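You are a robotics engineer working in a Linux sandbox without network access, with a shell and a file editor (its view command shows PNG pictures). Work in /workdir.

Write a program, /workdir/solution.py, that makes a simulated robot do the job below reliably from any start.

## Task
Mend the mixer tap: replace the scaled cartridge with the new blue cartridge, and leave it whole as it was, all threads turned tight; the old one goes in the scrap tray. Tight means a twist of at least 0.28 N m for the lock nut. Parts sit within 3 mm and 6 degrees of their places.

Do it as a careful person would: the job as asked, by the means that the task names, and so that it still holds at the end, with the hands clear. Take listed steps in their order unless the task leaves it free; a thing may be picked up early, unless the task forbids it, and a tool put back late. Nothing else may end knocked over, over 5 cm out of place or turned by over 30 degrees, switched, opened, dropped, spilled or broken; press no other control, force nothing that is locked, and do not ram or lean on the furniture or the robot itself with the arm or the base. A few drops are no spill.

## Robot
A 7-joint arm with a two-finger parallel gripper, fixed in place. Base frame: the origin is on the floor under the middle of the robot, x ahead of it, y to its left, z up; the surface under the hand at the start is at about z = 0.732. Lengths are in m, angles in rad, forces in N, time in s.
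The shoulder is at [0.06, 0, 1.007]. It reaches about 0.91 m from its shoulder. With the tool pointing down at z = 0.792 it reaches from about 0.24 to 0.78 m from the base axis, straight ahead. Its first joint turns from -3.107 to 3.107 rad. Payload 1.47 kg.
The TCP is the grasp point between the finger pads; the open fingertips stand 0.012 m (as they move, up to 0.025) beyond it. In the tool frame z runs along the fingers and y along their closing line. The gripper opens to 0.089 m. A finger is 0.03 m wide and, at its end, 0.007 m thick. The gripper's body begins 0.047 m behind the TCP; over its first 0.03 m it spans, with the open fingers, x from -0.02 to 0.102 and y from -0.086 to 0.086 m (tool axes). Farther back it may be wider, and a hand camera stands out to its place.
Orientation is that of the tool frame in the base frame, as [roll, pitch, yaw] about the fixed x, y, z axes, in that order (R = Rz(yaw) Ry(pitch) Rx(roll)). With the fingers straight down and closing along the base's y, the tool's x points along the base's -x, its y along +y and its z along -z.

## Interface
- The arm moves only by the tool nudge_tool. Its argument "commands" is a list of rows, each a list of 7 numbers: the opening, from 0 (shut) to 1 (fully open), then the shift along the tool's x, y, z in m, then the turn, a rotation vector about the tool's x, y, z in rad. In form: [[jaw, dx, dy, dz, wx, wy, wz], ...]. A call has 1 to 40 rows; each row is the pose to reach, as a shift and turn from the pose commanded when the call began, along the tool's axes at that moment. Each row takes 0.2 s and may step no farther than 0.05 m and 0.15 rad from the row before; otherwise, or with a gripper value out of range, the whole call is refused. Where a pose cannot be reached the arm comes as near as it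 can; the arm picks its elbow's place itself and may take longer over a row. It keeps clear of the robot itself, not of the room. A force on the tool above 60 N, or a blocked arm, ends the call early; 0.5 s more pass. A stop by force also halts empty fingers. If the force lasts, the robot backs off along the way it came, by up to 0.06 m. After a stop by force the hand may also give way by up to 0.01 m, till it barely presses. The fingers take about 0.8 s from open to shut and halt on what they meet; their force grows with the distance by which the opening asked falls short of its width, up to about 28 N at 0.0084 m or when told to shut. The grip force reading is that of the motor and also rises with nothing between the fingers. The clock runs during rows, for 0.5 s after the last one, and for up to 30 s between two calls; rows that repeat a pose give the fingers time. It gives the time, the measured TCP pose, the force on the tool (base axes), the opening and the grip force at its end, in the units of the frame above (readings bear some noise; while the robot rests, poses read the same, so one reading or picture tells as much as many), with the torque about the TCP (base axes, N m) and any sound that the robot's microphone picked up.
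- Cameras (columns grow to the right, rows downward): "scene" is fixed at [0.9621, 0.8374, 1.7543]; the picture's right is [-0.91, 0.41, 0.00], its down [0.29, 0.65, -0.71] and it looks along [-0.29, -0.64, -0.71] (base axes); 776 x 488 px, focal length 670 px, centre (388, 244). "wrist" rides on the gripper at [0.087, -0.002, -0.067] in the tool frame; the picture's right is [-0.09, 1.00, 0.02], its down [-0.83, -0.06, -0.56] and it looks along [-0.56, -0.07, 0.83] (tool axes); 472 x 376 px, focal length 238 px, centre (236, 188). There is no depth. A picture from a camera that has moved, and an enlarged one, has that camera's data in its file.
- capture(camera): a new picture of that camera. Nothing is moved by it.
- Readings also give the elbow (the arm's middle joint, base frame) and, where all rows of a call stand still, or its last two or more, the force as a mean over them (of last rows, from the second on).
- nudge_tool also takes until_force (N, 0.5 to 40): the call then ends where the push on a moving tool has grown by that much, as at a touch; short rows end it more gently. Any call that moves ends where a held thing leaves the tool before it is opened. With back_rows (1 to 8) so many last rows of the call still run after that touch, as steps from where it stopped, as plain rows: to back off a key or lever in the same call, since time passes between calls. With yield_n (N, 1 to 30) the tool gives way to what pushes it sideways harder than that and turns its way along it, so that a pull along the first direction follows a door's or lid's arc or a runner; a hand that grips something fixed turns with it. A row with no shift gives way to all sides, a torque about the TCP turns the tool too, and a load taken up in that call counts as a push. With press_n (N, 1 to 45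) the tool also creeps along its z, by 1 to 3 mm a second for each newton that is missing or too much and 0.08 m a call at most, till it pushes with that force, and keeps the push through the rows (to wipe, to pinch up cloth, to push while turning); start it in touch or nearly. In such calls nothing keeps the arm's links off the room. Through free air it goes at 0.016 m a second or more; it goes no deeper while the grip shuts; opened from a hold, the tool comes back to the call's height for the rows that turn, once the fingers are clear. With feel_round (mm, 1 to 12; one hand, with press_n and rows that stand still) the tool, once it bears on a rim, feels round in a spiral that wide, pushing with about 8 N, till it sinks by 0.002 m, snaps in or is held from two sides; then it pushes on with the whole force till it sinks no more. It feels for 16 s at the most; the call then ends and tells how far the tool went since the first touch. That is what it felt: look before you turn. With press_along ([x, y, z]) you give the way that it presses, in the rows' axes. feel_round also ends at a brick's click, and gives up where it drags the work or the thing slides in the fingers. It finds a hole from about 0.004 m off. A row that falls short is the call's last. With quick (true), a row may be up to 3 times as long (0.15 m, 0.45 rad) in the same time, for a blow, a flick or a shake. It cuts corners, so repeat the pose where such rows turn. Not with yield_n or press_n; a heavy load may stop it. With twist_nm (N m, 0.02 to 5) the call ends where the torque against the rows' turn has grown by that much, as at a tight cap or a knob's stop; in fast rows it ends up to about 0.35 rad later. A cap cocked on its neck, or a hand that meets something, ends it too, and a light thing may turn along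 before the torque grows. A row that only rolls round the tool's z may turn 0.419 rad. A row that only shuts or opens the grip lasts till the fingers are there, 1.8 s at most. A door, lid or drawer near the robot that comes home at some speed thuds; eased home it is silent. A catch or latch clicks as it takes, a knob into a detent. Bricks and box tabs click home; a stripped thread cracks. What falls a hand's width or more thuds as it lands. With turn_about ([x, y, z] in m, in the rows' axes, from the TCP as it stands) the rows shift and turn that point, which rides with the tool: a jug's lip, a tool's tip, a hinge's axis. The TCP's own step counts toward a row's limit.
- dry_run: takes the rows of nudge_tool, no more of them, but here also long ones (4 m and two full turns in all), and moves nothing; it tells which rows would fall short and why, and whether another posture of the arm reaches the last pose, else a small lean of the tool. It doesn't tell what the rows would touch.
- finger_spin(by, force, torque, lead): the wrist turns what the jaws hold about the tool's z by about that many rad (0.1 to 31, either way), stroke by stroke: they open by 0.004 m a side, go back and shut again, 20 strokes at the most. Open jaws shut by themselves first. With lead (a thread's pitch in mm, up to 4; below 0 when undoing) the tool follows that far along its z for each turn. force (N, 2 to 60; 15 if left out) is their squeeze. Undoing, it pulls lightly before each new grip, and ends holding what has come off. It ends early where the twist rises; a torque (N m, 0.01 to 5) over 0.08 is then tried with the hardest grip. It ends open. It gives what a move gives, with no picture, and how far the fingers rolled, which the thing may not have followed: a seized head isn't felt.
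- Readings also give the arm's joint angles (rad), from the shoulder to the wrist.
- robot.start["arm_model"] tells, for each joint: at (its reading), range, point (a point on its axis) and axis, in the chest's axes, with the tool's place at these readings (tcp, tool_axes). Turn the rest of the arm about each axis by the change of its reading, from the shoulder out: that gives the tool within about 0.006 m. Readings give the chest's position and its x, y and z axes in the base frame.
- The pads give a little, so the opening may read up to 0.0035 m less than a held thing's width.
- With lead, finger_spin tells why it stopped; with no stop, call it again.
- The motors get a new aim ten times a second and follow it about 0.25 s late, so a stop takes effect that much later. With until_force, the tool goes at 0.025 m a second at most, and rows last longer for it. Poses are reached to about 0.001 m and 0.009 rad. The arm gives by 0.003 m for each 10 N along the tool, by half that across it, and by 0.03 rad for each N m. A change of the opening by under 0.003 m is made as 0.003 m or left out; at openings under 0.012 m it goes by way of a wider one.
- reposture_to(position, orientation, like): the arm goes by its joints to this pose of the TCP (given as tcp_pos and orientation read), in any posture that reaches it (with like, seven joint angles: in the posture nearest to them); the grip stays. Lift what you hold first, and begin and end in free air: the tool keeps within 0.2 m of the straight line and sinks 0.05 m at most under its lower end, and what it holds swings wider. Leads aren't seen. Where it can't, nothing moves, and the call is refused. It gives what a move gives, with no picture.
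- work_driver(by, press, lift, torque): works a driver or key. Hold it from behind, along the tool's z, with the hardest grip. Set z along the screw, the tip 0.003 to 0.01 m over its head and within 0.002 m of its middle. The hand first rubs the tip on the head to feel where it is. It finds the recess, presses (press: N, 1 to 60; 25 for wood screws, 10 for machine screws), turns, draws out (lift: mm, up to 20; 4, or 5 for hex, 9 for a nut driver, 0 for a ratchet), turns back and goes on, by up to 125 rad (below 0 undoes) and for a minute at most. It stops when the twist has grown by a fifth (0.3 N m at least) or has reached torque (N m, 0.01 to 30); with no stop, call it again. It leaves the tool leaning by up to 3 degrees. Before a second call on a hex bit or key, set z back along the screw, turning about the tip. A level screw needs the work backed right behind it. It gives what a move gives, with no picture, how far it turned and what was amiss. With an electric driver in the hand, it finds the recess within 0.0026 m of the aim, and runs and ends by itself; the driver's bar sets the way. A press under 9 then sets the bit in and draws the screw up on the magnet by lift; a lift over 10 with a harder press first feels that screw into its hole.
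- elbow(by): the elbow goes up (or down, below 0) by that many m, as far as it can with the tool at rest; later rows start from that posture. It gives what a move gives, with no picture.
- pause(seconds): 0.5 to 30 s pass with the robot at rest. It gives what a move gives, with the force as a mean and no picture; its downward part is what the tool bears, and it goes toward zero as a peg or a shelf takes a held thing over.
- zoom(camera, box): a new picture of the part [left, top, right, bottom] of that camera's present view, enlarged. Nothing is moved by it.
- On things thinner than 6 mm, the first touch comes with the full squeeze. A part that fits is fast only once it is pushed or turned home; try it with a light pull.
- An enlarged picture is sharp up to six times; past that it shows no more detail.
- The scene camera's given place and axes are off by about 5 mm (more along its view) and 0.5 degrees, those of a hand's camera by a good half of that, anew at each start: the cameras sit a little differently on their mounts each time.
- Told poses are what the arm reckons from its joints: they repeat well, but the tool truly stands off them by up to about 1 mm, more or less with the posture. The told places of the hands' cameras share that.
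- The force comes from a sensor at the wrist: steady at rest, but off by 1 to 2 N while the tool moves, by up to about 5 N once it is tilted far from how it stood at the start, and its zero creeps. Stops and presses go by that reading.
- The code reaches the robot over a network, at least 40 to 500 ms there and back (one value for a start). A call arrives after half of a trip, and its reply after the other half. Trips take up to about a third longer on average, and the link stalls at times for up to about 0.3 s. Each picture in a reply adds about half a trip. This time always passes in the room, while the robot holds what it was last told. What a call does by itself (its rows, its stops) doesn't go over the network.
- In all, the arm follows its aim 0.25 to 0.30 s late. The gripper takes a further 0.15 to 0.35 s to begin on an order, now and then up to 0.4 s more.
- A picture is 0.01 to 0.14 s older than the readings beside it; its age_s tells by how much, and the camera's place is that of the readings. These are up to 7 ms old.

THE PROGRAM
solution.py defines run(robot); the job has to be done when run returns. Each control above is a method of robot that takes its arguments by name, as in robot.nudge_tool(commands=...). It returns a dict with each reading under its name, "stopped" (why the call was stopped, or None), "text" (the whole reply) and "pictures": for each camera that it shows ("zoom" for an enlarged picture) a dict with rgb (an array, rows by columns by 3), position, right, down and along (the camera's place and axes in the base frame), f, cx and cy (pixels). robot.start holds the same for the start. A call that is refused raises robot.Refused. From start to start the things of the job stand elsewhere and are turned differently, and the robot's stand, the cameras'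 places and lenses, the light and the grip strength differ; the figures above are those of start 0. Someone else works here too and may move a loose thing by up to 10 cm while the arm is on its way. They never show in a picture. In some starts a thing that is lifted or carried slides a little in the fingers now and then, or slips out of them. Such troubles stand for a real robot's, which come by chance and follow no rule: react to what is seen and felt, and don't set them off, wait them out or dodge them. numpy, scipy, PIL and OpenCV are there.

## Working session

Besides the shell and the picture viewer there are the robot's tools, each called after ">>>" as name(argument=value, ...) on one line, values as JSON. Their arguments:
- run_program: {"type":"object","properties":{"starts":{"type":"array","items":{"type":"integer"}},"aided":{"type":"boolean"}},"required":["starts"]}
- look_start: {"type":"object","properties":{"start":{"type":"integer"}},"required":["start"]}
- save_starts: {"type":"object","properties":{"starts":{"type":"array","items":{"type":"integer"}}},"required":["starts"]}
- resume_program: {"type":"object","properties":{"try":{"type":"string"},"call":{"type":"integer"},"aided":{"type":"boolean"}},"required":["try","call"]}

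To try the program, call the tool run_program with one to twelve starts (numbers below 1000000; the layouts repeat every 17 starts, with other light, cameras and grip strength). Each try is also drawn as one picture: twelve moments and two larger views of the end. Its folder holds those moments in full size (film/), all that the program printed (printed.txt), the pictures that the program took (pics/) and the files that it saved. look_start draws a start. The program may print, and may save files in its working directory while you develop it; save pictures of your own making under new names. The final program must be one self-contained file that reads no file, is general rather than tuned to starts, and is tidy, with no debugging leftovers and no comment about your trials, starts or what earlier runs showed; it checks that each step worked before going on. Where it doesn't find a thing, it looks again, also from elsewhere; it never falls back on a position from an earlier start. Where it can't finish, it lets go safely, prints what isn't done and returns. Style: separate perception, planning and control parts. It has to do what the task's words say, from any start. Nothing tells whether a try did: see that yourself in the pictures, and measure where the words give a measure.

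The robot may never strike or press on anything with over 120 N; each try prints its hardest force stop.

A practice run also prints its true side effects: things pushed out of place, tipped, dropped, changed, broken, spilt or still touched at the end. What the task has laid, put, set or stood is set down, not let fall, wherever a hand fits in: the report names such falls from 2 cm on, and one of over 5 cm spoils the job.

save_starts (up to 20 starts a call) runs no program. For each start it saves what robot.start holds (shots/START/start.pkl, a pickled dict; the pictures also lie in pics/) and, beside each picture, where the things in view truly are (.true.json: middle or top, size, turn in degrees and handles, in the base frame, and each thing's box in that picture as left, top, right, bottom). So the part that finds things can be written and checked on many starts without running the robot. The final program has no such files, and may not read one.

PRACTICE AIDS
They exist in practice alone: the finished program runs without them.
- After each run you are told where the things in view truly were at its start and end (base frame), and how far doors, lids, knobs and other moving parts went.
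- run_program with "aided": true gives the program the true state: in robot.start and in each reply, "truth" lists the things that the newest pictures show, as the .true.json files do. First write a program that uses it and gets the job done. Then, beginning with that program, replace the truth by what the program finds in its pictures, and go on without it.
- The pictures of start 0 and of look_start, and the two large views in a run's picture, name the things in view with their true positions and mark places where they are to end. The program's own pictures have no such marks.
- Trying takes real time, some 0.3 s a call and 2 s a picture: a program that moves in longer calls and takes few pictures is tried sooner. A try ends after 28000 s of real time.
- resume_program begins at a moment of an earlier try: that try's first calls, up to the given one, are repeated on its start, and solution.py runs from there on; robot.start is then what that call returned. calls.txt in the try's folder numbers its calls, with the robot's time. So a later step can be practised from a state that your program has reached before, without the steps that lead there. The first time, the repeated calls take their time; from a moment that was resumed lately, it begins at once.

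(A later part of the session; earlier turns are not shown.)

```bash
cd /workdir && cat src/a_base.py src/a_parts.py src/b_fit.py
```

```text
"""Replace the cartridge of a mixer tap and put the tap together again.

Parts of the program: geometry, perception, planning, control, and the job.
"""
import math
from contextlib import suppress
from dataclasses import dataclass
from itertools import product

import cv2
import numpy as np
from scipy import ndimage, optimize
from scipy.spatial.transform import Rotation

# ----------------------------------------------------------------------------
# Geometry
# ----------------------------------------------------------------------------

LEVEL, UP = np.eye(3)[:2], np.eye(3)[2]
SHOULDER = np.array([0.06, 0.0, 1.007])
FULL_OPENING = 0.089
ROUGH_TABLE_Z = 0.732


class Failure(Exception):
    """The job cannot be finished."""


class Mishap(Exception):
    """A step went wrong in a way that another attempt may put right."""


def unit(v):
    return v / np.linalg.norm(v, axis=-1, keepdims=True)


def wrap(angle, period=2 * math.pi):
    return (angle + period / 2) % period - period / 2


def heading(angle):
    return np.array([math.cos(angle), math.sin(angle), 0.0])


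def turn(rotvec):
    return Rotation.from_rotvec(rotvec).as_matrix()


def turn_between(first, second):
    """Rotation vector (base axes) that takes one orientation to the other."""
    return Rotation.from_matrix(second @ first.T).as_rotvec()


def at_height(point, z):
    return np.array([point[0], point[1], z])


def apart(first, second):
    """The level distance between two points."""
    return math.hypot(first[0] - second[0], first[1] - second[1])


def azimuth(point):
    return math.atan2(point[1] - SHOULDER[1], point[0] - SHOULDER[0])


def radius(point):
    return apart(point, SHOULDER)


def polar(r, angle, z):
    return at_height(SHOULDER + r * heading(angle), z)


def facing(point, yaw):
    """The same yaw, counted from the outward heading at a point as the wrist turns."""
    return azimuth(point) + wrap(yaw - azimuth(point))


def tool_axes(yaw, lean=0.0):
    """Tool pointing down with its x towards yaw; lean tips the fingers that way."""
    c, s = math.cos(yaw), math.sin(yaw)
    return np.array([[c, s, 0], [s, -c, 0], [0, 0, -1.0]]) @ turn([0, lean, 0])


def finger_length(opening):
    """How far the fingertips stand beyond the TCP."""
    return math.sqrt(0.055 ** 2 - ((opening - 0.017) / 2) ** 2) - 0.0297


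@dataclass
class Pose:
    """A place and axes. For a part: the middle of its underside, z up, x along a handle."""
    position: np.ndarray
    axes: np.ndarray

    @staticmethod
    def upright(position, yaw=0.0):
        return Pose(np.array(position, float), turn(yaw * UP))

    @property
    def yaw(self):
        return math.atan2(self.axes[1, 0], self.axes[0, 0])

    @property
    def tilt(self):
        return math.acos(np.clip(self.axes[2, 2], -1, 1))

    def apply(self, points):
        return self.position + np.asarray(points) @ self.axes.T

    def __mul__(self, other):
        return Pose(self.apply(other.position), self.axes @ other.axes)

    def inverse(self):
        return Pose(-self.axes.T @ self.position, self.axes.T)

    def shifted(self, shift):
        return Pose(self.position + shift, self.axes)


# ----------------------------------------------------------------------------
# The tap's make. Sizes are nominal; the scale of the tap at hand is measured.
# ----------------------------------------------------------------------------

DOT_RADIUS, DOT_GAP = 0.0018, 0.02512
HUB_TOP, RIM, SPOUT_TOP, PLATE_TOP = 0.168, 0.120, 0.089, 0.022
PITCH = 0.0015
BOARD_THICKNESS = 0.010
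TRAY_RADIUS, TRAY_WALL, TRAY_FLOOR, TRAY_AREA = 0.068, 0.017, 0.004, 0.004

# Half sections, anticlockwise: radius (mm), height (mm), shows as an edge, has lobes.
BODY_PROFILE = [(25.8, 110, 0, 0), (25.8, 120, 1, 0), (20.2, 120, 1, 0), (20.2, 110, 0, 0)]
LEVER_PROFILE = [(0, 16, 0, 0), (5.4, 16, 0, 0), (5.4, 1.3, 1, 0), (6.6, 0, 1, 0), (23, 0.4, 1, 0),
                 (23, 21, 1, 0), (20.4, 23.9, 1, 0), (0, 23.9, 0, 0)]
DOME_PROFILE = [(26, 0, 1, 0), (26, 16, 1, 0), (24, 20, 0, 0), (20, 22, 0, 0), (9.3, 22, 1, 0),
                (9.1, 16.5, 1, 0), (22.2, 16.5, 0, 0), (22.4, 0, 1, 0)]
NUT_PROFILE = [(17.5, 0, 0, 0), (18.3, 1.6, 1, 0), (20, 6.1, 0, 0), (20.2, 19, 1, 1),
               (19.2, 20, 0, 1), (12.8, 20, 1, 1), (12.9, 1.6, 1, 0), (14.4, 0, 0, 0)]
CARTRIDGE_PROFILE = [(0, 0, 0, 0), (17, 0, 0, 0), (18.3, 2.2, 1, 0), (18.3, 8.1, 1, 0),
                     (18.3, 39.1, 1, 0), (12.7, 40.2, 1, 0), (12.65, 58.4, 1, 0),
                     (11.5, 59.5, 1, 0), (7.2, 59.4, 1, 0), (7.3, 68.7, 1, 0), (5.1, 69, 0, 0),
                     (5.1, 84.3, 0, 0), (4.2, 85.4, 1, 0), (0, 85.4, 0, 0)]

# Pairs of straight edges (m): start and run of the line between them, and half their distance.
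PLATE_EDGES = (-0.055, 0, PLATE_TOP), (0.11, 0, 0), 0.0625
HANDLE_EDGES = (0.026, 0, 0.014), (0.03, 0, 0.0018), 0.0086


@dataclass(eq=False)
class Part:
    name: str
    profile: list
    radius: float           # of its widest round
    height: float
    grip_width: float
    grip_height: float      # of the fingertips over its foot
    seat: float             # height of its foot over the board when it is in place
    entry: float            # the same, just before it meets the tap
    handle: float = 0.0     # its length from the axis
    pose: Pose = None       # None while it is in the hand
    seated: bool = True     # it is in its place in the tap
    astray: bool = False    # it has to be looked for
    turned: float = 0.0     # its yaw on the tap

    @property
    def open_width(self):
        """The opening at which the fingers pass round it."""
        return 2 * self.radius + 0.012

    @property
    def top(self):
        return self.hull(self.pose)[:, 2].max()

    def middle(self, pose):
        return pose.apply(self.height / 2 * UP)

    def hull(self, pose):
        """Points that enclose the part at a pose; the end of a handle comes last."""
        points = [self.radius * heading(k * math.tau / 8) + z * UP
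                  for z in (0, self.height) for k in range(8)]
        if self.handle:
            points += [[x * self.handle, y, self.height] for x in (0.5, 0.75, 1) for y in (-0.01, 0.01)]
        return pose.apply(points)


class Bench:
    """What is known of the things on the table."""

    def __init__(self, tap, scale, ground):
        self.tap, self.scale, self.ground, self.tray = tap, scale, ground, None
        self.first_yaw = tap.yaw
        table = [("lever", LEVER_PROFILE, 0.023, 0.024, 0.046, 0.004, 0.144, 0.166, 0.094),
                 ("dome", DOME_PROFILE, 0.026, 0.022, 0.052, 0.003, 0.120, 0.145),
                 ("nut", NUT_PROFILE, 0.0208, 0.020, 0.041, 0.009, 0.114, 0.141),
                 ("old cartridge", CARTRIDGE_PROFILE, 0.0183, 0.0855, 0.025, 0.043, 0.075, 0.125),
                 ("new cartridge", CARTRIDGE_PROFILE, 0.0183, 0.0855, 0.025, 0.043, 0.075, 0.125)]
        self.parts = [Part(name, profile, *(scale * size for size in sizes))
                      for name, profile, *sizes in table]
        self.lever, self.dome, self.nut, self.old, self.new = self.parts
        self.new.seated, self.new.astray = False, True
        self.place_tap(tap)

    def place_tap(self, pose):
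        self.tap = pose
        for part in self.stack():
            part.pose = self.seat(part)

    def seat(self, part):
        return self.tap * Pose.upright(part.seat * UP, part.turned)

    def stack(self):
        return [part for part in self.parts if part.seated]

    def level(self, height):
        """The point on the tap's axis at a nominal height over the board."""
        return self.tap.position + height * self.scale * UP

    def on_tap(self, pose):
        return apart(pose.position, self.tap.position) < 0.012

    def lowest(self, part, pose):
        """The height of a part's lowest point at a pose."""
        section = np.array(part.profile)[:, :2] * self.scale / 1000
        return pose.position[2] + (section @ [-math.sin(pose.tilt), math.cos(pose.tilt)]).min()

    def others(self, part):
        return [p for p in self.parts if p is not part and p.pose is not None]


class Edges:
    """How far each pixel of a view lies from the nearest edge of each direction."""
    DIRECTIONS = 12

    def __init__(self, view, all_round=False):
        self.view, self.all_round = view, all_round
        smooth = blur(view.rgb, 1.0)
        gain = 20 / np.sqrt(blur(view.rgb.max(-1), 4.0) + 10)
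        du, dv = (cv2.Sobel(smooth, -1, *order) for order in ((1, 0), (0, 1)))
        strongest = np.argmax(du ** 2 + dv ** 2, -1)[..., None]
        du, dv = (np.take_along_axis(d, strongest, -1)[..., 0] * gain for d in (du, dv))
        edge = cv2.Canny(np.int16(du), np.int16(dv), 25, 50, L2gradient=True) > 0
        direction = np.arctan2(du, -dv) * self.DIRECTIONS / math.pi
        self.distance = np.vstack([
            cv2.distanceTransform(np.uint8(~edge | (abs(wrap(direction - k, self.DIRECTIONS)) > 1.1)),
                                  cv2.DIST_L2, 5) for k in range(self.DIRECTIONS)]).clip(0, 1000)

    def agreement(self, points, tangents, tolerance):
        """The share of the points that an edge runs along, within tolerance (m).

        With all_round, every direction has to be met, so that a straight edge counts for little.
        """
        view = self.view
        local, along = (points - view.position) @ view.axes, tangents @ view.axes
        depth = np.maximum(local[..., 2:], 0.01)
        flat = local[..., :2] / depth
        pixels = view.centre + view.f * flat
        run = along[..., :2] - flat * along[..., 2:]
        layer = np.rint(np.arctan2(run[..., 1], run[..., 0]) * self.DIRECTIONS / math.pi) % self.DIRECTIONS
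        inside = view.holds(pixels)
        pixels[..., 1] += len(view.rgb) * layer
        reach = 1.0 + (tolerance * view.f / depth[..., 0]) ** 2
        met = inside / (1 + sample(self.distance, pixels) ** 2 / reach) ** 2
        if not self.all_round:
            return met.mean(-1)
        quarter = np.int8(layer) * 4 // self.DIRECTIONS
        return np.prod([np.average(met, -1, (quarter == k) + 0.02) for k in range(4)], 0) ** 0.25


def circle(r, h, count, lobe=0.0):
    """Points and tangents of a level ring, with twelve lobes of a relative depth."""
    angle = (np.arange(count) + 0.5) * math.tau / count
    ring = r * (1 + lobe * np.cos(12 * angle)) * np.exp(1j * angle)
    run = 1j * ring - 12 * r * lobe * np.sin(12 * angle) * np.exp(1j * angle)
    return np.c_[ring.real, ring.imag, np.full(count, h)], np.c_[run.real, run.imag, np.zeros(count)]


def line(start, run, count):
    """Points and tangents of a straight edge."""
    return start + (np.arange(count)[:, None] + 0.5) / max(count, 1) * run, np.tile(run, (count, 1))


class Shape:
    """One or more turned parts on a common axis, each given as (profile, height of its foot)."""
    SPACING, CELL, LOBE_DEPTH = 1.5, 0.1, 0.024

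    def __init__(self, stack, scale):
        self.size = scale / 1000
        self.profiles = [np.add(profile, [0, foot / self.size, 0, 0]) for profile, foot in stack]
        section = np.zeros((1750, 300), np.uint8)
        for profile in self.profiles:
            cv2.fillPoly(section, [np.int32(np.rint(profile[:, :2] / self.CELL + [0, 10]))], 1)
        self.section = cv2.erode(section, np.ones((5, 5), np.uint8))

    def contours(self, profile, eye):
        """The creases and silhouettes of one profile that face a place, in mm."""
        sides = np.roll(profile[:, :2], -1, 0) - profile[:, :2]
        normals = unit(np.c_[sides[:, 1], -sides[:, 0]])
        eye_r, eye_angle = math.hypot(*eye[:2]) + 1e-6, math.atan2(eye[1], eye[0])
        for k, (r, h, is_edge, has_lobes) in enumerate(profile):
            if r == 0:
                continue
            count = max(24, int(math.tau * r / self.SPACING))
            points, tangents = circle(r, h, count, has_lobes * self.LOBE_DEPTH)
            to_eye = np.c_[unit(points[:, :2]) @ eye[:2] - r, np.full(count, eye[2] - h)]
            before, after = to_eye @ normals[k - 1] > 0, to_eye @ normals[k] > 0
            shown = before | after if is_edge else before != after
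            yield points[shown], tangents[shown]
            if normals[k, 0] < 0.5:
                continue
            graze = (r - normals[k, 1] * (eye[2] - h) / normals[k, 0]) / eye_r
            count = int(sides[k, 1] * eye_r / math.hypot(eye_r, eye[2] - h) / self.SPACING)
            for side in (-1, 1) if abs(graze) < 1 else ():
                out = heading(eye_angle + side * math.acos(graze))
                yield line(r * out + h * UP, sides[k, 0] * out + sides[k, 1] * UP, count)

    def outline(self, eye):
        """Points and tangents of the edges that show from a place, all in the shape's frame."""
        eye = eye / self.size
        pieces = [piece for profile in self.profiles for piece in self.contours(profile, eye)]
        points, tangents = (np.vstack(column) for column in zip(*pieces))
        rays = points[:, None] + np.geomspace(0.6, 100, 70)[:, None] * unit(eye - points)[:, None]
        cells = np.stack([np.hypot(rays[..., 0], rays[..., 1]), rays[..., 2]], -1) / self.CELL
        shown = ~sample(self.section, cells + [0, 10]).any(1)
        return points[shown] * self.size, tangents[shown]


class Strip:
    """Two straight edges side by side."""

    def __init__(self, start, run, half_width, scale):
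        sides = [line(np.add(start, [0, y, 0]), run, 50) for y in (-half_width, half_width)]
        self.edges = [scale * np.vstack(column) for column in zip(*sides)]

    def outline(self, _eye):
        return self.edges


def moved_poses(pose, pivot, twists):
    """Positions and axes after shifts and turns (rows of six, base axes) about a pivot."""
    swings = turn(twists[:, 3:])
    return pivot + twists[:, :3] + swings @ (pose.position - pivot), swings @ pose.axes


def agreement(edges, shape, pose, positions, axes, tolerance, most=400):
    """How well the shape's outline lies on edges, for poses near the given one."""
    total = 0
    for seen in edges:
        points, tangents = shape.outline(pose.inverse().apply(seen.view.position))
        stride = 1 + len(points) // most
        flip = axes.transpose(0, 2, 1)
        total += seen.agreement(points[::stride] @ flip + positions[:, None],
                                tangents[::stride] @ flip, tolerance)
    return total / len(edges)


def fit_pose(edges, shape, guess, freedoms, pivot=None):
    """The best pose round a guess, and its agreement.

    Each freedom is a shift and a turn (base axes) of the size that the guess may be off by.
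    A cloud of trial poses is drawn together again and again on the best of them.
    """
    pivot = guess.position if pivot is None else pivot
    freedoms, random = np.array(freedoms, float), np.random.default_rng(0)
    middle, spread, pose = np.zeros(len(freedoms)), np.eye(len(freedoms)), guess
    for count in [250 * len(freedoms)] * 3 + [60 * len(freedoms)] * 9:
        trials = random.multivariate_normal(middle, spread, count)
        twists = trials @ freedoms
        tolerance = 0.25 * np.linalg.norm(twists.std(0) * [1, 1, 1, 0.02, 0.02, 0.002])
        scores = agreement(edges, shape, pose, *moved_poses(guess, pivot, twists), tolerance,
                           120 if tolerance > 3e-4 else 400)
        best = trials[np.argsort(-scores)[:count // 10]]
        middle, spread = best.mean(0), 0.9 * np.cov(best.T) + 0.15 * spread
        pose = Pose(*(a[0] for a in moved_poses(guess, pivot, middle[None] @ freedoms)))
    return pose, agreement(edges, shape, pose, pose.position[None], pose.axes[None], 3e-4)[0]


def shifts(*vectors):
    return [np.r_[vector, 0, 0, 0] for vector in vectors]


def turns(*vectors):
    return [np.r_[0, 0, 0, vector] for vector in vectors]


def likely_places(edges, shape, guess, reach, count):
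    """The poses that agree best with a picture among those shifted level from a guess."""
    steps = np.arange(-reach, reach, 0.0022)
    offsets = np.stack(np.meshgrid(steps, steps, 0.0), -1).reshape(-1, 3)
    scores = agreement([edges], shape, guess, guess.position + offsets, guess.axes[None], 0.0013, 90)
    highest = ndimage.maximum_filter(scores.reshape(len(steps), -1), 9).ravel()
    peaks = np.argsort(-scores * (scores >= highest))[:count]
    return [(guess.shifted(offsets[k]), scores[k]) for k in peaks]
```

```bash
cd /workdir && cat src/c_plan.py src/x_dev.py; cat mkres.py st.py ev.py lg.py lib.py rep.py
```

```text
# ----------------------------------------------------------------------------
# Planning
# ----------------------------------------------------------------------------

UPPER_ARM, FOREARM, ARM_RADIUS = 0.298, 0.351, 0.056
EASY_REACH, FULL_REACH = 0.618, 0.64    # of the wrist, from the shoulder
LEAST_LEAN, MOST_LEAN = -0.73, 1.08     # of a hand near the ground
EASY_LEAN = 0.45                        # of a hand on its way
CLUTTER_HEIGHT = 0.26


def hand_points(opening):
    """Points on the outside of the fingers, the gripper's body and the camera (tool frame)."""
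    fingers = [[x, side * (opening / 2 + out), z] for x in (-0.015, 0, 0.015) for side in (-1, 1)
               for out, z in ((0, 0.024), (0.007, 0.024), (0.014, 0.008), (0.02, -0.012),
                              (0.036, -0.03), (0.042, -0.047))]
    camera = [[x, y, -0.047] for x in (0.045, 0.075, 0.104) for y in (-0.03, 0, 0.03)]
    body = [at_height(0.05 * heading(angle), z)
            for angle in np.radians(np.arange(0, 360, 45)) for z in (-0.077, -0.12, -0.17)]
    return np.array(fingers + camera + body)


def wrist_place(tcp, along):
    """The place of the wrist joint, for a tool that points along a direction."""
    flange = tcp - 0.247 * along
    out = flange - SHOULDER
    return flange - 0.076 * unit(out - np.sum(out * along, -1, keepdims=True) * along)


def forearm_points(wrist):
    """The middles of balls that fill the cranked forearm, with the elbow raised."""
    span, way = np.linalg.norm(wrist - SHOULDER, axis=-1, keepdims=True), unit(wrist - SHOULDER)
    ahead = np.minimum((span ** 2 + UPPER_ARM ** 2 - FOREARM ** 2) / (2 * span), UPPER_ARM)
    above = unit(UP - way * way[..., 2:])
    elbow = SHOULDER + ahead * way + np.sqrt(UPPER_ARM ** 2 - ahead ** 2) * above
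    spine = [elbow, *np.linspace(elbow + 0.07 * above + 0.035 * way, wrist, 7)[1:]]
    return np.stack([point + aside * np.cross(way, above) for point in spine for aside in (-0.03, 0.03)], -2)


def within_reach(tcp, axes):
    """The point itself, or the nearest one towards the shoulder that the arm reaches."""
    while np.linalg.norm(wrist_place(tcp, axes[:, 2]) - SHOULDER) > FULL_REACH and radius(tcp) > 0.3:
        tcp = tcp - 0.002 * heading(azimuth(tcp))
    return tcp


def upright_lean(in_hand):
    """The lean of the hand at which a part so held is upright."""
    return math.atan2(in_hand.axes[0, 2], -in_hand.axes[2, 2])


def quarter_turns(in_hand, margin=0.0):
    """By how many right angles a part so held is still tipped when it is set down."""
    return next(count for count in (0, 1, -1, 2, -2)
                if LEAST_LEAN + margin < upright_lean(in_hand) + count * math.pi / 2 < MOST_LEAN - margin)


def footing(part, in_hand):
    """The point that a part so held will rest on, with z the way up then (tool frame)."""
    count = quarter_turns(in_hand)
    axes = turn([0, -count * math.pi / 2, 0]) @ in_hand.axes
    return Pose(part.middle(in_hand) - (part.radius if count % 2 else part.height / 2) * axes[:, 2], axes)


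def holding_pose(part, in_hand, spot, yaw):
    """The tool's pose, near a yaw, that stands a part so held on a spot."""
    foot, axes = footing(part, in_hand), tool_axes(yaw)
    axis = axes @ foot.axes[:, 2]
    axes = turn(np.cross(axis, UP) / np.sinc(math.acos(np.clip(axis[2], 0, 1)) / math.pi)) @ axes
    return Pose(spot - axes @ foot.position, axes)


def laying_path(part, in_hand):
    """How to lay an upturned lever over on its handle's end, so that it turns in the fingers.

    Gives the lever's last pose and the tool's poses, with the handle's end at the origin.
    """
    upright = upright_lean(in_hand)
    last = np.clip(upright, -EASY_LEAN, 0.7)
    first, tools = last + (upright - last) / 3, []
    for share in np.linspace(0, 1, 7):
        pose = Pose(np.zeros(3), tool_axes(0, first + share * (upright - first)) @ in_hand.axes)
        hull = part.hull(pose)
        pose = pose.shifted(-at_height(hull[-1], hull[:, 2].min()))
        axes = tool_axes(0, first + share * (last - first))
        tools.append(Pose(part.middle(pose) - axes @ part.middle(in_hand), axes))
    return pose, tools


def possible_grips(part, pose):
    """Yaw, lean and sideways roll of the tool for gripping a part, and how awkward each is."""
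    outward, axis = azimuth(pose.position), pose.axes[:, 2]
    if part.handle:
        rolls = (0, -0.17, 0.17)
        yaws = [(pose.yaw + back * math.pi + aside, 0.012 * back + 0.06 * abs(aside))
                for back in (0, 1) for aside in (0, -0.5, 0.5) if abs(pose.axes[2, 1]) < 0.8]
    elif math.sin(pose.tilt) > 0.2:
        rolls = (0, -0.2, 0.2, -0.38, 0.38) if abs(axis[2]) < 0.5 else (0, -0.17, 0.17)
        yaws = [(math.atan2(axis[1], axis[0]) + back * math.pi, 0.0) for back in (0, 1)]
    else:
        rolls = (0,)
        yaws = [(outward + offset, 0.0) for offset in np.radians(np.arange(-135, 136, 15))]
    for (yaw, awkwardness), lean, roll in product(yaws, np.radians(np.arange(-40, 61, 5)), rolls):
        offset = wrap(yaw - outward)
        if abs(offset) < 2.8:
            yield (outward + offset, lean, roll,
                   awkwardness + 0.002 * abs(offset) + 0.02 * abs(lean) + 0.12 * abs(roll))


class Planner:
    """Chooses spots and tool poses that keep the arm clear of all else."""

    def __init__(self, bench):
        self.bench, ground, tap = bench, bench.ground, bench.tap
        known = (ground.near_line(tap.apply([-0.02, 0, 0]), tap.apply([0.06, 0, 0]), 0.10)
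                 | ground.near_line(bench.tray, bench.tray, TRAY_RADIUS + 0.015)
                 | ground.near_line(bench.new.pose.position, bench.new.pose.position, 0.05))
        self.from_unknown = ground.distance_from(~ground.bare & ~known)
        self.from_board = ground.distance_from(ground.on_board > 0)

    def obstacles(self, part):
        """All but a part, as upright blocks: (top's middle, yaw, half sizes, rounding)."""
        bench, tap, scale = self.bench, self.bench.tap, self.bench.scale
        yield bench.level(RIM), 0.0, (0, 0), 0.026 * scale
        for ahead, top, half in ((0.061, SPOUT_TOP, (0.061, 0.014)), (0.022, PLATE_TOP, (0.08, 0.0625))):
            yield tap.apply(scale * np.array([ahead, 0, top])), tap.yaw, scale * np.array(half), 0.0
        yield bench.tray, 0.0, (0, 0), TRAY_RADIUS
        if part is not bench.old:
            yield bench.tray + bench.old.height * UP, 0.0, (0, 0), bench.old.radius
        for other in bench.others(part):
            foot, head = other.pose.position, other.pose.apply(other.height * UP)
            yield (at_height((foot + head) / 2, other.top), math.atan2(*(head - foot)[1::-1]),
                   (apart(foot, head) / 2, 0), other.radius)
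            if other.handle:
                half = other.handle / 2
                yield at_height(other.pose.apply([half, 0, 0]), other.top), other.pose.yaw, (half, 0.01), 0.0

    def clearance(self, points, part):
        """How far each point lies from everything but a part.

        Wherever no bare ground was seen, something tall may stand that leans away from the board.
        """
        ground, height = self.bench.ground, points[..., 2] - self.bench.tap.position[2]
        room = np.max([ground.read(self.from_unknown, points), height - CLUTTER_HEIGHT,
                       0.54 * height - np.maximum(ground.read(self.from_board, points) - 0.025, 0)], 0)
        local = points - self.bench.tray
        from_wall = abs(np.linalg.norm(local[..., :2], axis=-1) - TRAY_RADIUS + 0.012) - 0.012
        room = np.minimum(room, np.maximum(from_wall, local[..., 2] - TRAY_WALL))
        for top, yaw, half, rounding in self.obstacles(part):
            local = (points - top) @ turn(yaw * UP)
            beyond = np.abs(local[..., :2]) - half
            beside = np.linalg.norm(np.maximum(beyond, 0), axis=-1) + np.minimum(beyond.max(-1), 0)
            room = np.minimum(room, np.maximum(beside - rounding, local[..., 2]))
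        return room

    def reaches(self, tcp, along, span, part):
        """Whether the arm gets the tool there with its forearm clear and its wrist not bent back."""
        wrist = wrist_place(tcp, along)
        forearm = forearm_points(wrist)
        bend = np.cross(unit(forearm[..., -1, :] - forearm[..., -3, :]), along)
        return ((np.linalg.norm(wrist - SHOULDER, axis=-1) < span)
                & (np.sum(bend * unit(np.cross(UP, wrist - SHOULDER)), -1) > -0.3)
                & (self.clearance(forearm, part).min(-1) > ARM_RADIUS))

    def free_spot(self, part, pose, tools):
        """A level place with room for a part's pose and the tool's, given about the origin."""
        bench, ground = self.bench, self.bench.ground
        cells = ground.cells[::3, ::3].reshape(-1, 2)
        spots = np.c_[cells, np.full(len(cells), ground.board_z - BOARD_THICKNESS)]
        distance, out = (np.linalg.norm(cells - point[:2], axis=1) for point in (bench.tap.position, SHOULDER))
        keep = (distance < 0.5) & (out > 0.42) & (self.clearance(spots, part) > part.radius)
        spots, distance, out = spots[keep], distance[keep], out[keep]
        foot = 1.1 * part.hull(pose) * [1, 1, 0]
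        hand = hand_points(part.open_width + 0.01)
        outside = np.vstack([foot] + [tool.apply(hand) for tool in tools])
        way = np.linspace(bench.level(PLATE_TOP + 0.01), spots + (PLATE_TOP + 0.02) * UP, 20, axis=1)
        over_things = distance * (self.clearance(way, part) < 0.008).mean(1)
        comfort = (0.012 * ground.read(ground.on_board, spots) - 0.06 * distance - 0.1 * over_things
                   - 0.08 * np.maximum(out - 0.62, 0))
        outward = np.arctan2(*(spots - SHOULDER).T[1::-1])
        best_score, best = -np.inf, None
        for offset in np.radians(np.arange(-135, 136, 22.5)) if len(spots) else ():
            if any(abs(wrap(offset + tool.yaw)) > 2.4 for tool in tools):
                continue
            swing = turn((outward + offset)[:, None] * UP).transpose(0, 2, 1)
            kept = np.flatnonzero(np.all([self.reaches(spots + tool.position @ swing, tool.axes[:, 2] @ swing,
                                                       EASY_REACH - 0.01, part) for tool in tools], 0))
            if not len(kept):
                continue
            places, swing = spots[kept, None], swing[kept]
            side = np.sign(ground.read(self.from_board, places))
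            from_edge = side * ground.read(self.from_board, places + foot @ swing)
            room = np.minimum(self.clearance(places + outside @ swing, part).min(1), 3 * from_edge.min(1) - 0.02)
            score = (np.minimum(room, 0.028) + comfort[kept] - 0.001 * abs(offset)
                     - 0.1 * part.handle * abs(math.cos(offset)))
            score[room < 0.005] = -np.inf
            if score.max() > best_score:
                best_score, best = score.max(), (spots[kept[score.argmax()]], offset)
        if best is None:
            raise Failure(f"there is no free spot for the {part.name}")
        spot, offset = best
        return at_height(spot, ground.support(spot)), azimuth(spot) + offset

    def regrip_spot(self, part, pose, tools):
        """A free spot, if possible with room for the next grip, which rights a tipped part."""
        yaw, lean = pose.yaw if part.handle else 0.0, 0.0
        if pose.tilt > 2.3:
            lean = 0.97
        elif pose.tilt > 0.8:
            yaw, lean = math.atan2(pose.axes[1, 2], pose.axes[0, 2]), -0.62
        axes = tool_axes(yaw, lean)
        with suppress(Failure):
            return self.free_spot(part, pose, tools + [Pose(self.grip_point(part, pose, axes), axes)])
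        return self.free_spot(part, pose, tools)

    def parking_spot(self, part, in_hand):
        """A spot for a held part, and the tool's yaw there."""
        tool = holding_pose(part, in_hand, np.zeros(3), 0.0)
        return self.regrip_spot(part, tool * in_hand, [tool])

    def grip_point(self, part, pose, axes):
        """Where the TCP goes to grip a part with the tool so turned."""
        bench, along, axis = self.bench, axes[:, 2], pose.axes[:, 2]
        askew = np.linalg.norm(np.cross(along, axis))
        tips = pose.apply((part.grip_height + 0.013 * askew + 0.008) * UP)
        tips += (0.008 if axis[2] > -0.5 else 0.014) * along
        floor = max(bench.lowest(part, pose), bench.level(RIM)[2] if bench.on_tap(pose) else -np.inf)
        tips[2] = max(tips[2], floor + 0.003 + 0.014 * abs(axes[2, 0]) + (part.grip_width / 2 + 0.016) * abs(axes[2, 1]))
        return tips - finger_length(part.grip_width) * along

    def approach(self, part, pose, shunned=()):
        """The tool's yaw, lean and axes for gripping a part, unlike any shunned axes, or None."""
        hand = hand_points(part.open_width)
        best_score, best = -np.inf, None
        for yaw, lean, roll, awkwardness in possible_grips(part, pose):
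            axes = tool_axes(yaw, lean) @ turn([roll, 0, 0])
            tool = Pose(self.grip_point(part, pose, axes), axes)
            room = self.clearance(tool.apply(hand), part).min()
            if room < -0.045:
                continue
            score = (min(room, 0.02) + 3 * min(room, 0.004) - awkwardness
                     - 0.03 * np.linalg.norm(axes[:, 2] + pose.axes[:, 2])
                     - (0, 0.03, 0.06, 0.045)[quarter_turns(tool.inverse() * pose, 0.1)]
                     - 0.02 * sum(np.abs(np.diag(old.T @ axes)).min() > 0.92 for old in shunned))
            for span, strain in ((EASY_REACH, 0.0), (FULL_REACH, 0.03)):
                if score - strain > best_score and self.reaches(tool.position, axes[:, 2], span, part):
                    best_score, best = score - strain, (yaw, lean, axes)
        return best

    def tray_yaw(self):
        """The tool's yaw for standing the old cartridge in the tray."""
        grip = self.approach(self.bench.old, Pose.upright(self.bench.tray))
        if grip is None:
            raise Failure("the scrap tray is out of reach")
        return grip[0]

    def drag_way(self, part):
        """Where to drag a part: into the open, in from far out, and off its side onto its foot."""
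        ways = np.array([far * heading(k * math.tau / 24) for far in (0.04, 0.015) for k in range(24)])
        swept = part.hull(part.pose) + 0.012 * UP + np.linspace(0, ways, 9)[:, :, None]
        out = np.linalg.norm((part.pose.position + ways - SHOULDER)[:, :2], axis=1)
        room = np.minimum(self.clearance(swept, part).min(-1), 0.012)
        score = room.mean(0) + room[-1] - 0.1 * np.maximum(out - 0.72, 0) - 0.1 * ways @ part.pose.axes[:, 2]
        return ways[score.argmax()]

    def drag_pose(self, part, way):
        """The TCP, yaw and lean that put the shut fingertips on a part to drag it."""
        top = at_height(part.middle(part.pose), part.hull(part.pose)[:16, 2].max())
        hand, outward = hand_points(0), azimuth(top)
        best_score, best = -np.inf, None
        for offset, lean in product(np.radians(np.arange(-135, 136, 15)), np.arange(-0.4, MOST_LEAN, 0.2)):
            axes = tool_axes(outward + offset, lean)
            tool = Pose(top - finger_length(0) * axes[:, 2], axes)
            room = self.clearance(tool.apply(hand) + np.linspace(0, way, 3)[:, None], part).min()
            score = min(room, 0.01) - 0.002 * abs(offset) - 0.01 * abs(lean)
            if score > best_score and self.reaches(tool.position, axes[:, 2], FULL_REACH, part):
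                best_score, best = score, (tool.position, outward + offset, lean)
        if best is None:
            raise Failure(f"the {part.name} is out of reach")
        return best


import pickle, traceback, sys, copy
np.set_printoptions(precision=4,suppress=True,linewidth=200)
NAMES={'lever':'tap lever','dome':'cover dome','nut':'lock nut','old cartridge':'scaled cartridge','new cartridge':'blue cartridge'}
class Spy:
    def __init__(s,robot):
        s.r=robot; s.start=robot.start; s.Refused=robot.Refused; s.truth={}; s.log=open('log.txt','w'); s.n=0; s.rec=[]; s.states=[]; s.job=None
    def __getattr__(s,name):
        def call(**kw):
            rep=getattr(s.r,name)(**kw); s.n+=1
            for t in rep.get('truth') or []: s.truth.setdefault(t['name'],{}).update(t,n=s.n)
            f=sys._getframe(1); st=[]
            while f and f.f_code.co_name!='<module>':
                if f.f_code.co_name not in('run','follow','move','go','w'): st.append(f.f_code.co_name)
                f=f.f_back
            skip=('t','tcp_pos','orientation','contact_force','wrist_torque','grip_width','gripper_force','joint angles','elbow','chest position','chest axes',"joints allow a turn about the tool's z of",'truth','mean force','stops so far')
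            ex=' | '.join(l[:110] for l in rep['text'].split('\n') if l.split(':')[0] not in skip) if name not in('capture','zoom') else ''
            print(s.n,name[:5],'<'.join(st[:4]),'t',rep.get('t'),'p',rep.get('tcp_pos'),'F',rep.get('contact_force'),'T',rep.get('wrist_torque'),'w',rep.get('grip_width'),'e',(rep.get('elbow') or [0,0,0])[2],ex,'J',rep.get('joint angles'),file=s.log,flush=True)
            return rep
        return call
    def note(s,*a): print('#',s.n,*[x if isinstance(x,str) else np.round(x,4) for x in a],file=s.log,flush=True)
def plain(x):
    if isinstance(x,View): return ('View',dict(x.__dict__,rgb=cv2.imencode('.png',x.rgb)[1]))
    if isinstance(x,Pose): return ('Pose',x.position.copy(),x.axes.copy())
    if isinstance(x,Part): return ('Part',x.name)
    if isinstance(x,list): return [plain(y) for y in x]
    return x
def bench_state(b): return dict(home=plain(Pose.upright(b.tap.position,b.first_yaw)),tap=plain(b.tap),scale=b.scale,tray=b.tray,parts=[(plain(p.pose),p.seated,p.astray,p.turned) for p in b.parts])
def instrument(spy):
    def hook(cls,name,after,before=None):
        f=getattr(cls,name)
        def w(self,*a,**k):
            b=before(self,*a) if before else None
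            r=f(self,*a,**k); after(self,r,b,*a); return r
        setattr(cls,name,w)
    sc=[]
    global fit_pose
    fp=fit_pose
    def fit_pose(*a,**k):
        r=fp(*a,**k); sc.append(r[1]); return r
    def show(p): return 'None' if p is None else '%.1f %.1f %.1f tilt %.1f yaw %.1f'%(*p.position*1000,math.degrees(p.tilt),math.degrees(p.yaw))
    for name in('in_hand','resting','candidates','any_way_up','tap'):
        def after(self,r,b,*a,name=name):
            spy.rec.append(dict(n=spy.n,fn=name,args=[plain(x) for x in a],res=plain(r),bench=b))
            part=next((x for x in a if isinstance(x,Part)),None); t=spy.truth.get(NAMES[part.name]) if part else None; ex=''
            if t and t['n']==spy.n: ex='TRUE %s tilt %s'%(t['centre'],t['tilt'])
            spy.note(name,part.name if part else '',' ; '.join(map(show,r[:3])) if isinstance(r,list) else show(r),'sc',' '.join('%d'%(x*100) for x in (sorted(sc)[::-1][:4] if name!='tap' else (max(sc[:2]),max(sc[2:]+[0])))),ex); sc.clear()
        hook(Finder,name,after,lambda self,*a:bench_state(self.bench))
    hook(Fitter,'feel_top',lambda s,r,b,part,*a:spy.note('TOP',part.name,r*1000))
    hook(Fitter,'enter',lambda s,r,b,*a:spy.note('CONTACT',s.hand.held.name,(s.hand.held_pose.position-s.bench.seat(s.hand.held).position)*1000,math.degrees(s.hand.held_pose.tilt)))
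    hook(Fitter,'tighten_nut',lambda s,r,b:spy.note('TWIST',s.arm.torque[2]))
    hook(Planner,'approach',lambda s,r,b,part,pose,*a:spy.note('approach',part.name,np.degrees([r[0]-azimuth(pose.position),r[1],r[2][2,1]]).round() if r else 'no grip'))
    hook(Planner,'free_spot',lambda s,r,b,part,pose,*a:spy.note('spot',part.name,(s.bench.tap.inverse().apply(r[0])*1000).round(),'r',radius(r[0]),np.degrees([r[1]-azimuth(r[0]),pose.tilt]).round()))
    def mis(s,*a):
        e=sys.exc_info()[1]; spy.note('MISHAP',str(e)); print(spy.n,'mishap:',e,s.hand.held.name if s.hand.held else '')
    def state(s,*a):
        spy.states.append(dict(n=spy.n,bench=bench_state(s.bench),held=plain(s.hand.held),in_hand=plain(s.hand.in_hand),arm={k:copy.deepcopy(v) for k,v in s.arm.__dict__.items() if k not in('robot','reply')},mount=s.scout.eyes.mount_error,mount0=(s.scout.eyes.mount_position,s.scout.eyes.mount_axes),step=spy.step)); spy.note('STATE',spy.step)
    hook(Fitter,'back_out',lambda s,*a:state(s),mis)
    def nxt(s,*a): spy.step+=1; state(s)
    spy.step=-1
    hook(Fitter,'transfer',lambda *a:0,nxt)
_print=print
def print(*a,**k):
    if 'Trying again' not in str(a): _print(*a,**k)
def finish(spy,job):
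    f=job.fitter
    pickle.dump(dict(rec=spy.rec,states=spy.states,ground=job.scout.bench and job.scout.bench.ground.__dict__,plan=f and (f.planner.from_unknown,f.planner.from_board),pics=spy.start['pictures']),open('rec.pkl','wb'))
def run(robot):
    spy=Spy(robot); instrument(spy); job=Job(spy)
    try: job.run()
    except Exception: print(traceback.format_exc()[-700:])
    finally: finish(spy,job)
# usage: mkres.py RUN[:step|@n][:nsteps] ...  -> solution.py that resumes (chooses the state by tcp position)
import sys,pickle,zlib,base64,subprocess
subprocess.run(['./build.sh','x_dev.py'])
out=[]
for a in sys.argv[1:]:
    d,s,k=(a.split(':')+['9'])[:3]
    R=pickle.load(open(f'runs/{d}/rec.pkl','rb'))
    st=next(x for x in R['states'] if (x['n']==int(s[1:]) if s[0]=='@' else x['step']==int(s)))
    out.append(dict(st=st,ground=R['ground'],plan=R['plan'],k=int(k),shape=R['pics']['wrist']))
    out[-1]['shape']['rgb']=out[-1]['shape']['rgb']*0
    print(d,'call',st['n'])
blob=base64.b64encode(zlib.compress(pickle.dumps(out))).decode()
open('solution.py','a').write('''
BLOB=%r
def run(robot):
    import zlib,base64
    S=min(pickle.loads(zlib.decompress(base64.b64decode(BLOB))),key=lambda s:np.linalg.norm(s['st']['arm']['aim']-robot.start.get('tcp_pos',0)) if 0 else 0) if 0 else None
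    rep=robot.pause(seconds=0.5)
    S=min(pickle.loads(zlib.decompress(base64.b64decode(BLOB))),key=lambda s:np.linalg.norm(s['st']['arm']['aim']-rep['tcp_pos']))
    st=S['st']; spy=Spy(robot); spy.start=dict(rep,pictures=dict(wrist=S['shape'],scene=S['shape'])); spy.n=st['n']+1; instrument(spy); spy.step=st['step']-1
    job=Job(spy); job.arm.__dict__.update(st['arm']); sc=job.scout
    sc.eyes.mount_error=st['mount']; sc.eyes.mount_position,sc.eyes.mount_axes=st['mount0']
    P=lambda x:None if x is None else Pose(x[1],x[2])
    g=TableMap.__new__(TableMap); g.__dict__.update(S['ground']); b=st['bench']
    be=sc.bench=Bench(P(b.get('home',b['tap'])),b['scale'],g); be.tray=b['tray']; be.tap=P(b['tap'])
    for p,(pose,se,a,t) in zip(be.parts,b['parts']): p.pose,p.seated,p.astray,p.turned=P(pose),se,a,t
    sc.hand,sc.finder=Hand(job.arm,be),Finder(be)
    sc.hand.held=st['held'] and next(p for p in be.parts if p.name==st['held'][1]); sc.hand.in_hand=P(st['in_hand'])
    keep=be.new.pose; be.new.pose=keep or be.tap; job.fitter=Fitter(sc); be.new.pose=keep
    job.fitter.planner.from_unknown=S["plan"][0]
    job.get_ready=lambda:0; steps=job.steps(); first=[steps[st['step']:st['step']+S['k']]]
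    job.steps=lambda:first.pop() if first else steps
    if S['k']<9:
        tr=job.fitter.transfer; left=[S['k']]
        def transfer(*a):
            tr(*a); left[0]-=1
            if not left[0]: sc.track_tap(); raise Failure('test over')
        job.fitter.transfer=transfer
    try:
        if 'prelude' in globals(): prelude(job,spy)
        job.run()
    except Exception: print(traceback.format_exc()[-700:] if sys.exc_info()[1].args else "prelude over")
    finally: finish(spy,job)
'''%blob)
import sys,glob,re,numpy as np
for d in sorted(sum((glob.glob(f'runs/{a}*') for a in sys.argv[1:]),[])):
    L=open(d+'/log.txt').read().split('\n'); taps=[];tops=[];F=0;ex=[];el=9
    for i,l in enumerate(L):
        w=l.split()
        if not w: continue
        if w[0]=='#':
            if w[2]=='tap' and w[3]!='None': taps.append([float(w[3]),float(w[4]),float(w[9])])
            if w[2]=='TOP': tops.append(w[3][:3]+'%.1f'%float(w[-1]))
            if w[2]=='TWIST': tops.append('T'+w[3])
            if 'None' in w: ex.append(f'{w[1]}:{w[2]}-{w[3]}')
            if w[2]=='any_way_up' and int(w[1])>50 and 'None' not in w: ex.append(f"{w[1]}:FOUND {w[3]} z{w[w.index('tilt')-1]} tilt{w[w.index('tilt')+1]}")
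        else:
            m=re.search(r' F (\[.*?\]) T .* e (\S+)',l)
            if m: F=max(F,np.linalg.norm(eval(m[1]))); el=min(el,float(m[2]))
            if 'out of reach' in l or 'blocked' in l or 'crack' in l: ex.append(w[0]+':'+l.split(' e ')[1][7:50])
    t=np.array(taps)-taps[0] if taps else []
    print(d[5:],'F%.0f el%.2f'%(F,el),'tap',' '.join('%.0f/%.0f'%(np.hypot(*x[:2]),x[2]) for x in t[1:]),'|',' '.join(tops),'|','; '.join(ex[:12]))
import sys,re
d=sys.argv[1]; a,b=(int(sys.argv[2]),int(sys.argv[3])) if len(sys.argv)>3 else (0,9999)
for l in open(f'runs/{d}/log.txt'):
    w=l.split(); n=int(w[1] if w[0]=='#' else w[0])
    if not a<=n<=b: continue
    if w[0]=='#':
        if w[2]=='STATE': continue
        s=' '.join(w[1:]); s=re.sub(r' ; .* sc',' sc',s); s=re.sub(r'(\d+)\.\d\b',r'\1',s); s=re.sub(r'sc (\d+)( \d+)*',r's\1',s)
        s=re.sub(r'TRUE \[(.*)\]',lambda m:'T '+' '.join('%.0f'%(float(x)*1000) for x in m[1].split(',')),s)
        for x,y in (('tilt ','t'),('yaw ','y'),('candidates','cand'),('any_way_up','any'),('resting','rest'),('in_hand','ih'),(' lever',''),(' dome',''),(' nut',''),(' cartridge','')): s=s.replace(x,y)
        print(s)
    else:
        m=re.search(r' F (\[.*?\]) T .* w (\S+) e (\S+) ?(.*?)(?:J \[.*)?$',l)
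        if m and (max(map(abs,eval(m[1])))>5 or 'reach' in m[4] and w[1]!='elbow' or 'block' in m[4] or float(m[3])<1.05 or 'grip<' in w[2]): print(n,' ','<'.join(w[2].split('<')[:2]),m[1],m[2],m[3],m[4][:50] if 'mean' not in m[4][:10] else '')
import sys,re
d,a,b=sys.argv[1],int(sys.argv[2]),int(sys.argv[3]); thr=float(sys.argv[4]) if len(sys.argv)>4 else 0
for l in open(f'runs/{d}/log.txt'):
    n=int(l.split()[1] if l[0]=='#' else l.split()[0])
    if not a<=n<=b: continue
    if l[0]=='#':
        if not thr: print(l.strip())
        continue
    m=re.match(r'(\d+) (\w+) (\S+) t (\S+) p (.*) F (.*) T (.*) w (\S+) e (\S+) ?(.*?)(?:J \[.*)?$',l)
    if m[5]=='None': continue
    p,F,T=eval(m[5]),eval(m[6]),eval(m[7])
    if max(map(abs,F))<thr and 'heard' not in l and 'reach' not in m[10]: continue
    print(n,'<'.join(m[3].split('<')[:2]),*[f'{x*1000:.1f}' for x in p],'F',*[round(x) for x in F],'Tz',T[2],'w',round(float(m[8])*1000,1),m[10].replace('the force on the tool changed by as much as was asked','force')[:40] if 'mean force' not in m[10][:12] else '')
import os,pickle
from dev import *
_D=os.path.dirname(os.path.abspath(__file__))
for _f in open(_D+'/src/order.txt').read().split():
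    exec(compile(open(f'{_D}/src/{_f}').read(),_f,'exec'))
np.set_printoptions(precision=4,suppress=True,linewidth=200)
def mkview(d):
    v=View.__new__(View); v.__dict__.update(d)
    if v.rgb.ndim<3: v.rgb=cv2.imdecode(v.rgb,1)
    return v
def tile(ims,cols,out='pics/a.png'):
    h=max(i.shape[0] for i in ims);w=max(i.shape[1] for i in ims)
    ims=[np.pad(i,((0,h-i.shape[0]),(0,w-i.shape[1]),(0,0))) for i in ims]
    ims+=[ims[0]*0]*(-len(ims)%cols)
    cv2.imwrite(out,np.vstack([np.hstack(ims[i:i+cols]) for i in range(0,len(ims),cols)])[:,:,::-1])
def recs(d):
    R=pickle.load(open(f'{_D}/runs/{d}/rec.pkl','rb'))
    for r in R['rec']: r['view']=mkview(r['view']); r['guess']=Pose(*r['guess']); r['run']=d
    return R['rec']
def label(im,t):
    im=np.ascontiguousarray(im).copy(); cv2.putText(im,t,(3,14),0,.45,(255,0,255),1,cv2.LINE_AA); return im
def half(im,k=.6): return cv2.resize(im,None,fx=k,fy=k,interpolation=cv2.INTER_AREA)
def draw(v,sh,pose,k=1,im=None,col=(255,0,255)):
    p,t=sh.outline(pose.inverse().apply(v.position))
    if im is None: im=cv2.resize(v.rgb,None,fx=k,fy=k,interpolation=cv2.INTER_AREA if k<1 else cv2.INTER_CUBIC)
    for q in (v.project(pose.apply(p))+.5)*k-.5: cv2.circle(im,tuple(np.int32(np.round(np.clip(q,-999,9999)*16))),8,col,-1,cv2.LINE_AA,4)
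    return im
def unplain(x,bench=None):
    if isinstance(x,tuple) and x and isinstance(x[0],str):
        if x[0]=='View': return mkview(dict(x[1]))
        if x[0]=='Pose': return Pose(x[1].copy(),x[2].copy())
        if x[0]=='Part': return next(p for p in bench.parts if p.name==x[1])
    if isinstance(x,list): return [unplain(y,bench) for y in x]
    return x
def mkbench(b,R):
    g=TableMap.__new__(TableMap); g.__dict__.update(R['ground'])
    be=Bench(unplain(b['tap']),b['scale'],g); be.tray=b['tray']
    for p,(pose,se,a,t) in zip(be.parts,b['parts']): p.pose,p.seated,p.astray,p.turned=unplain(pose),se,a,t
    return be
_RC={}
def load(d):
    if d not in _RC: _RC[d]=pickle.load(open(f'{_D}/runs/{d}/rec.pkl','rb'))
    return _RC[d]
def calls(d,fn=None,ns=None):
    R=load(d)
    for r in R['rec']:
        if (fn is None or r['fn']==fn) and (ns is None or r['n'] in ns):
            be=mkbench(r['bench'],R); yield r['n'],be,unplain(r['args'],be),unplain(r['res'],be)
def show(p): return 'None' if p is None else '%.1f %.1f %.1f tilt %.1f yaw %.1f'%(*p.position*1000,math.degrees(p.tilt),math.degrees(p.yaw))
def picfile(d,n):
    import glob
    ns=[int(l.split()[0]) for l in open(f'{_D}/runs/{d}/calls.txt') if l.split()[-1] in('zoom','capture')]
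    fs=sorted((f for f in glob.glob(f'{_D}/runs/{d}/pics/*.png') if '/000_' not in f),key=lambda f:int(os.path.basename(f).split('_')[0]))
    return fs[ns.index(n)-len(ns)]
def pic(d,n): return cv2.imread(picfile(d,n))[:,:,::-1].copy()
def rep(f,a,b,n=1):
    p='/workdir/src/'+f+'.py'; s=open(p).read()
    assert s.count(a)==n,(f,a,s.count(a))
    open(p,'w').write(s.replace(a,b))
```

```bash
cd /workdir && grep STATE runs/067_start425/log.txt; ls runs/067_start425; cat runs/067_start425/printed.txt | tail -30
```

```text
# 44 STATE 0
# 74 STATE 1
# 102 STATE 1
# 120 STATE 1
# 130 STATE 1
# 141 STATE 1
# 173 STATE 2
# 245 STATE 3
# 355 STATE 3
# 407 STATE 3
# 483 STATE 4
# 572 STATE 5
# 711 STATE 6
# 772 STATE 7
# 777 STATE 7
calls.txt
film
film.png
log.txt
pics
printed.txt
rec.pkl
solution.py
118 mishap: the fingers did not get round the dome 
128 mishap: the fingers did not get round the dome 
139 mishap: the dome lay where the fingers could not take it 
776 mishap: the lever is not where it was 
The tap is mended.
```

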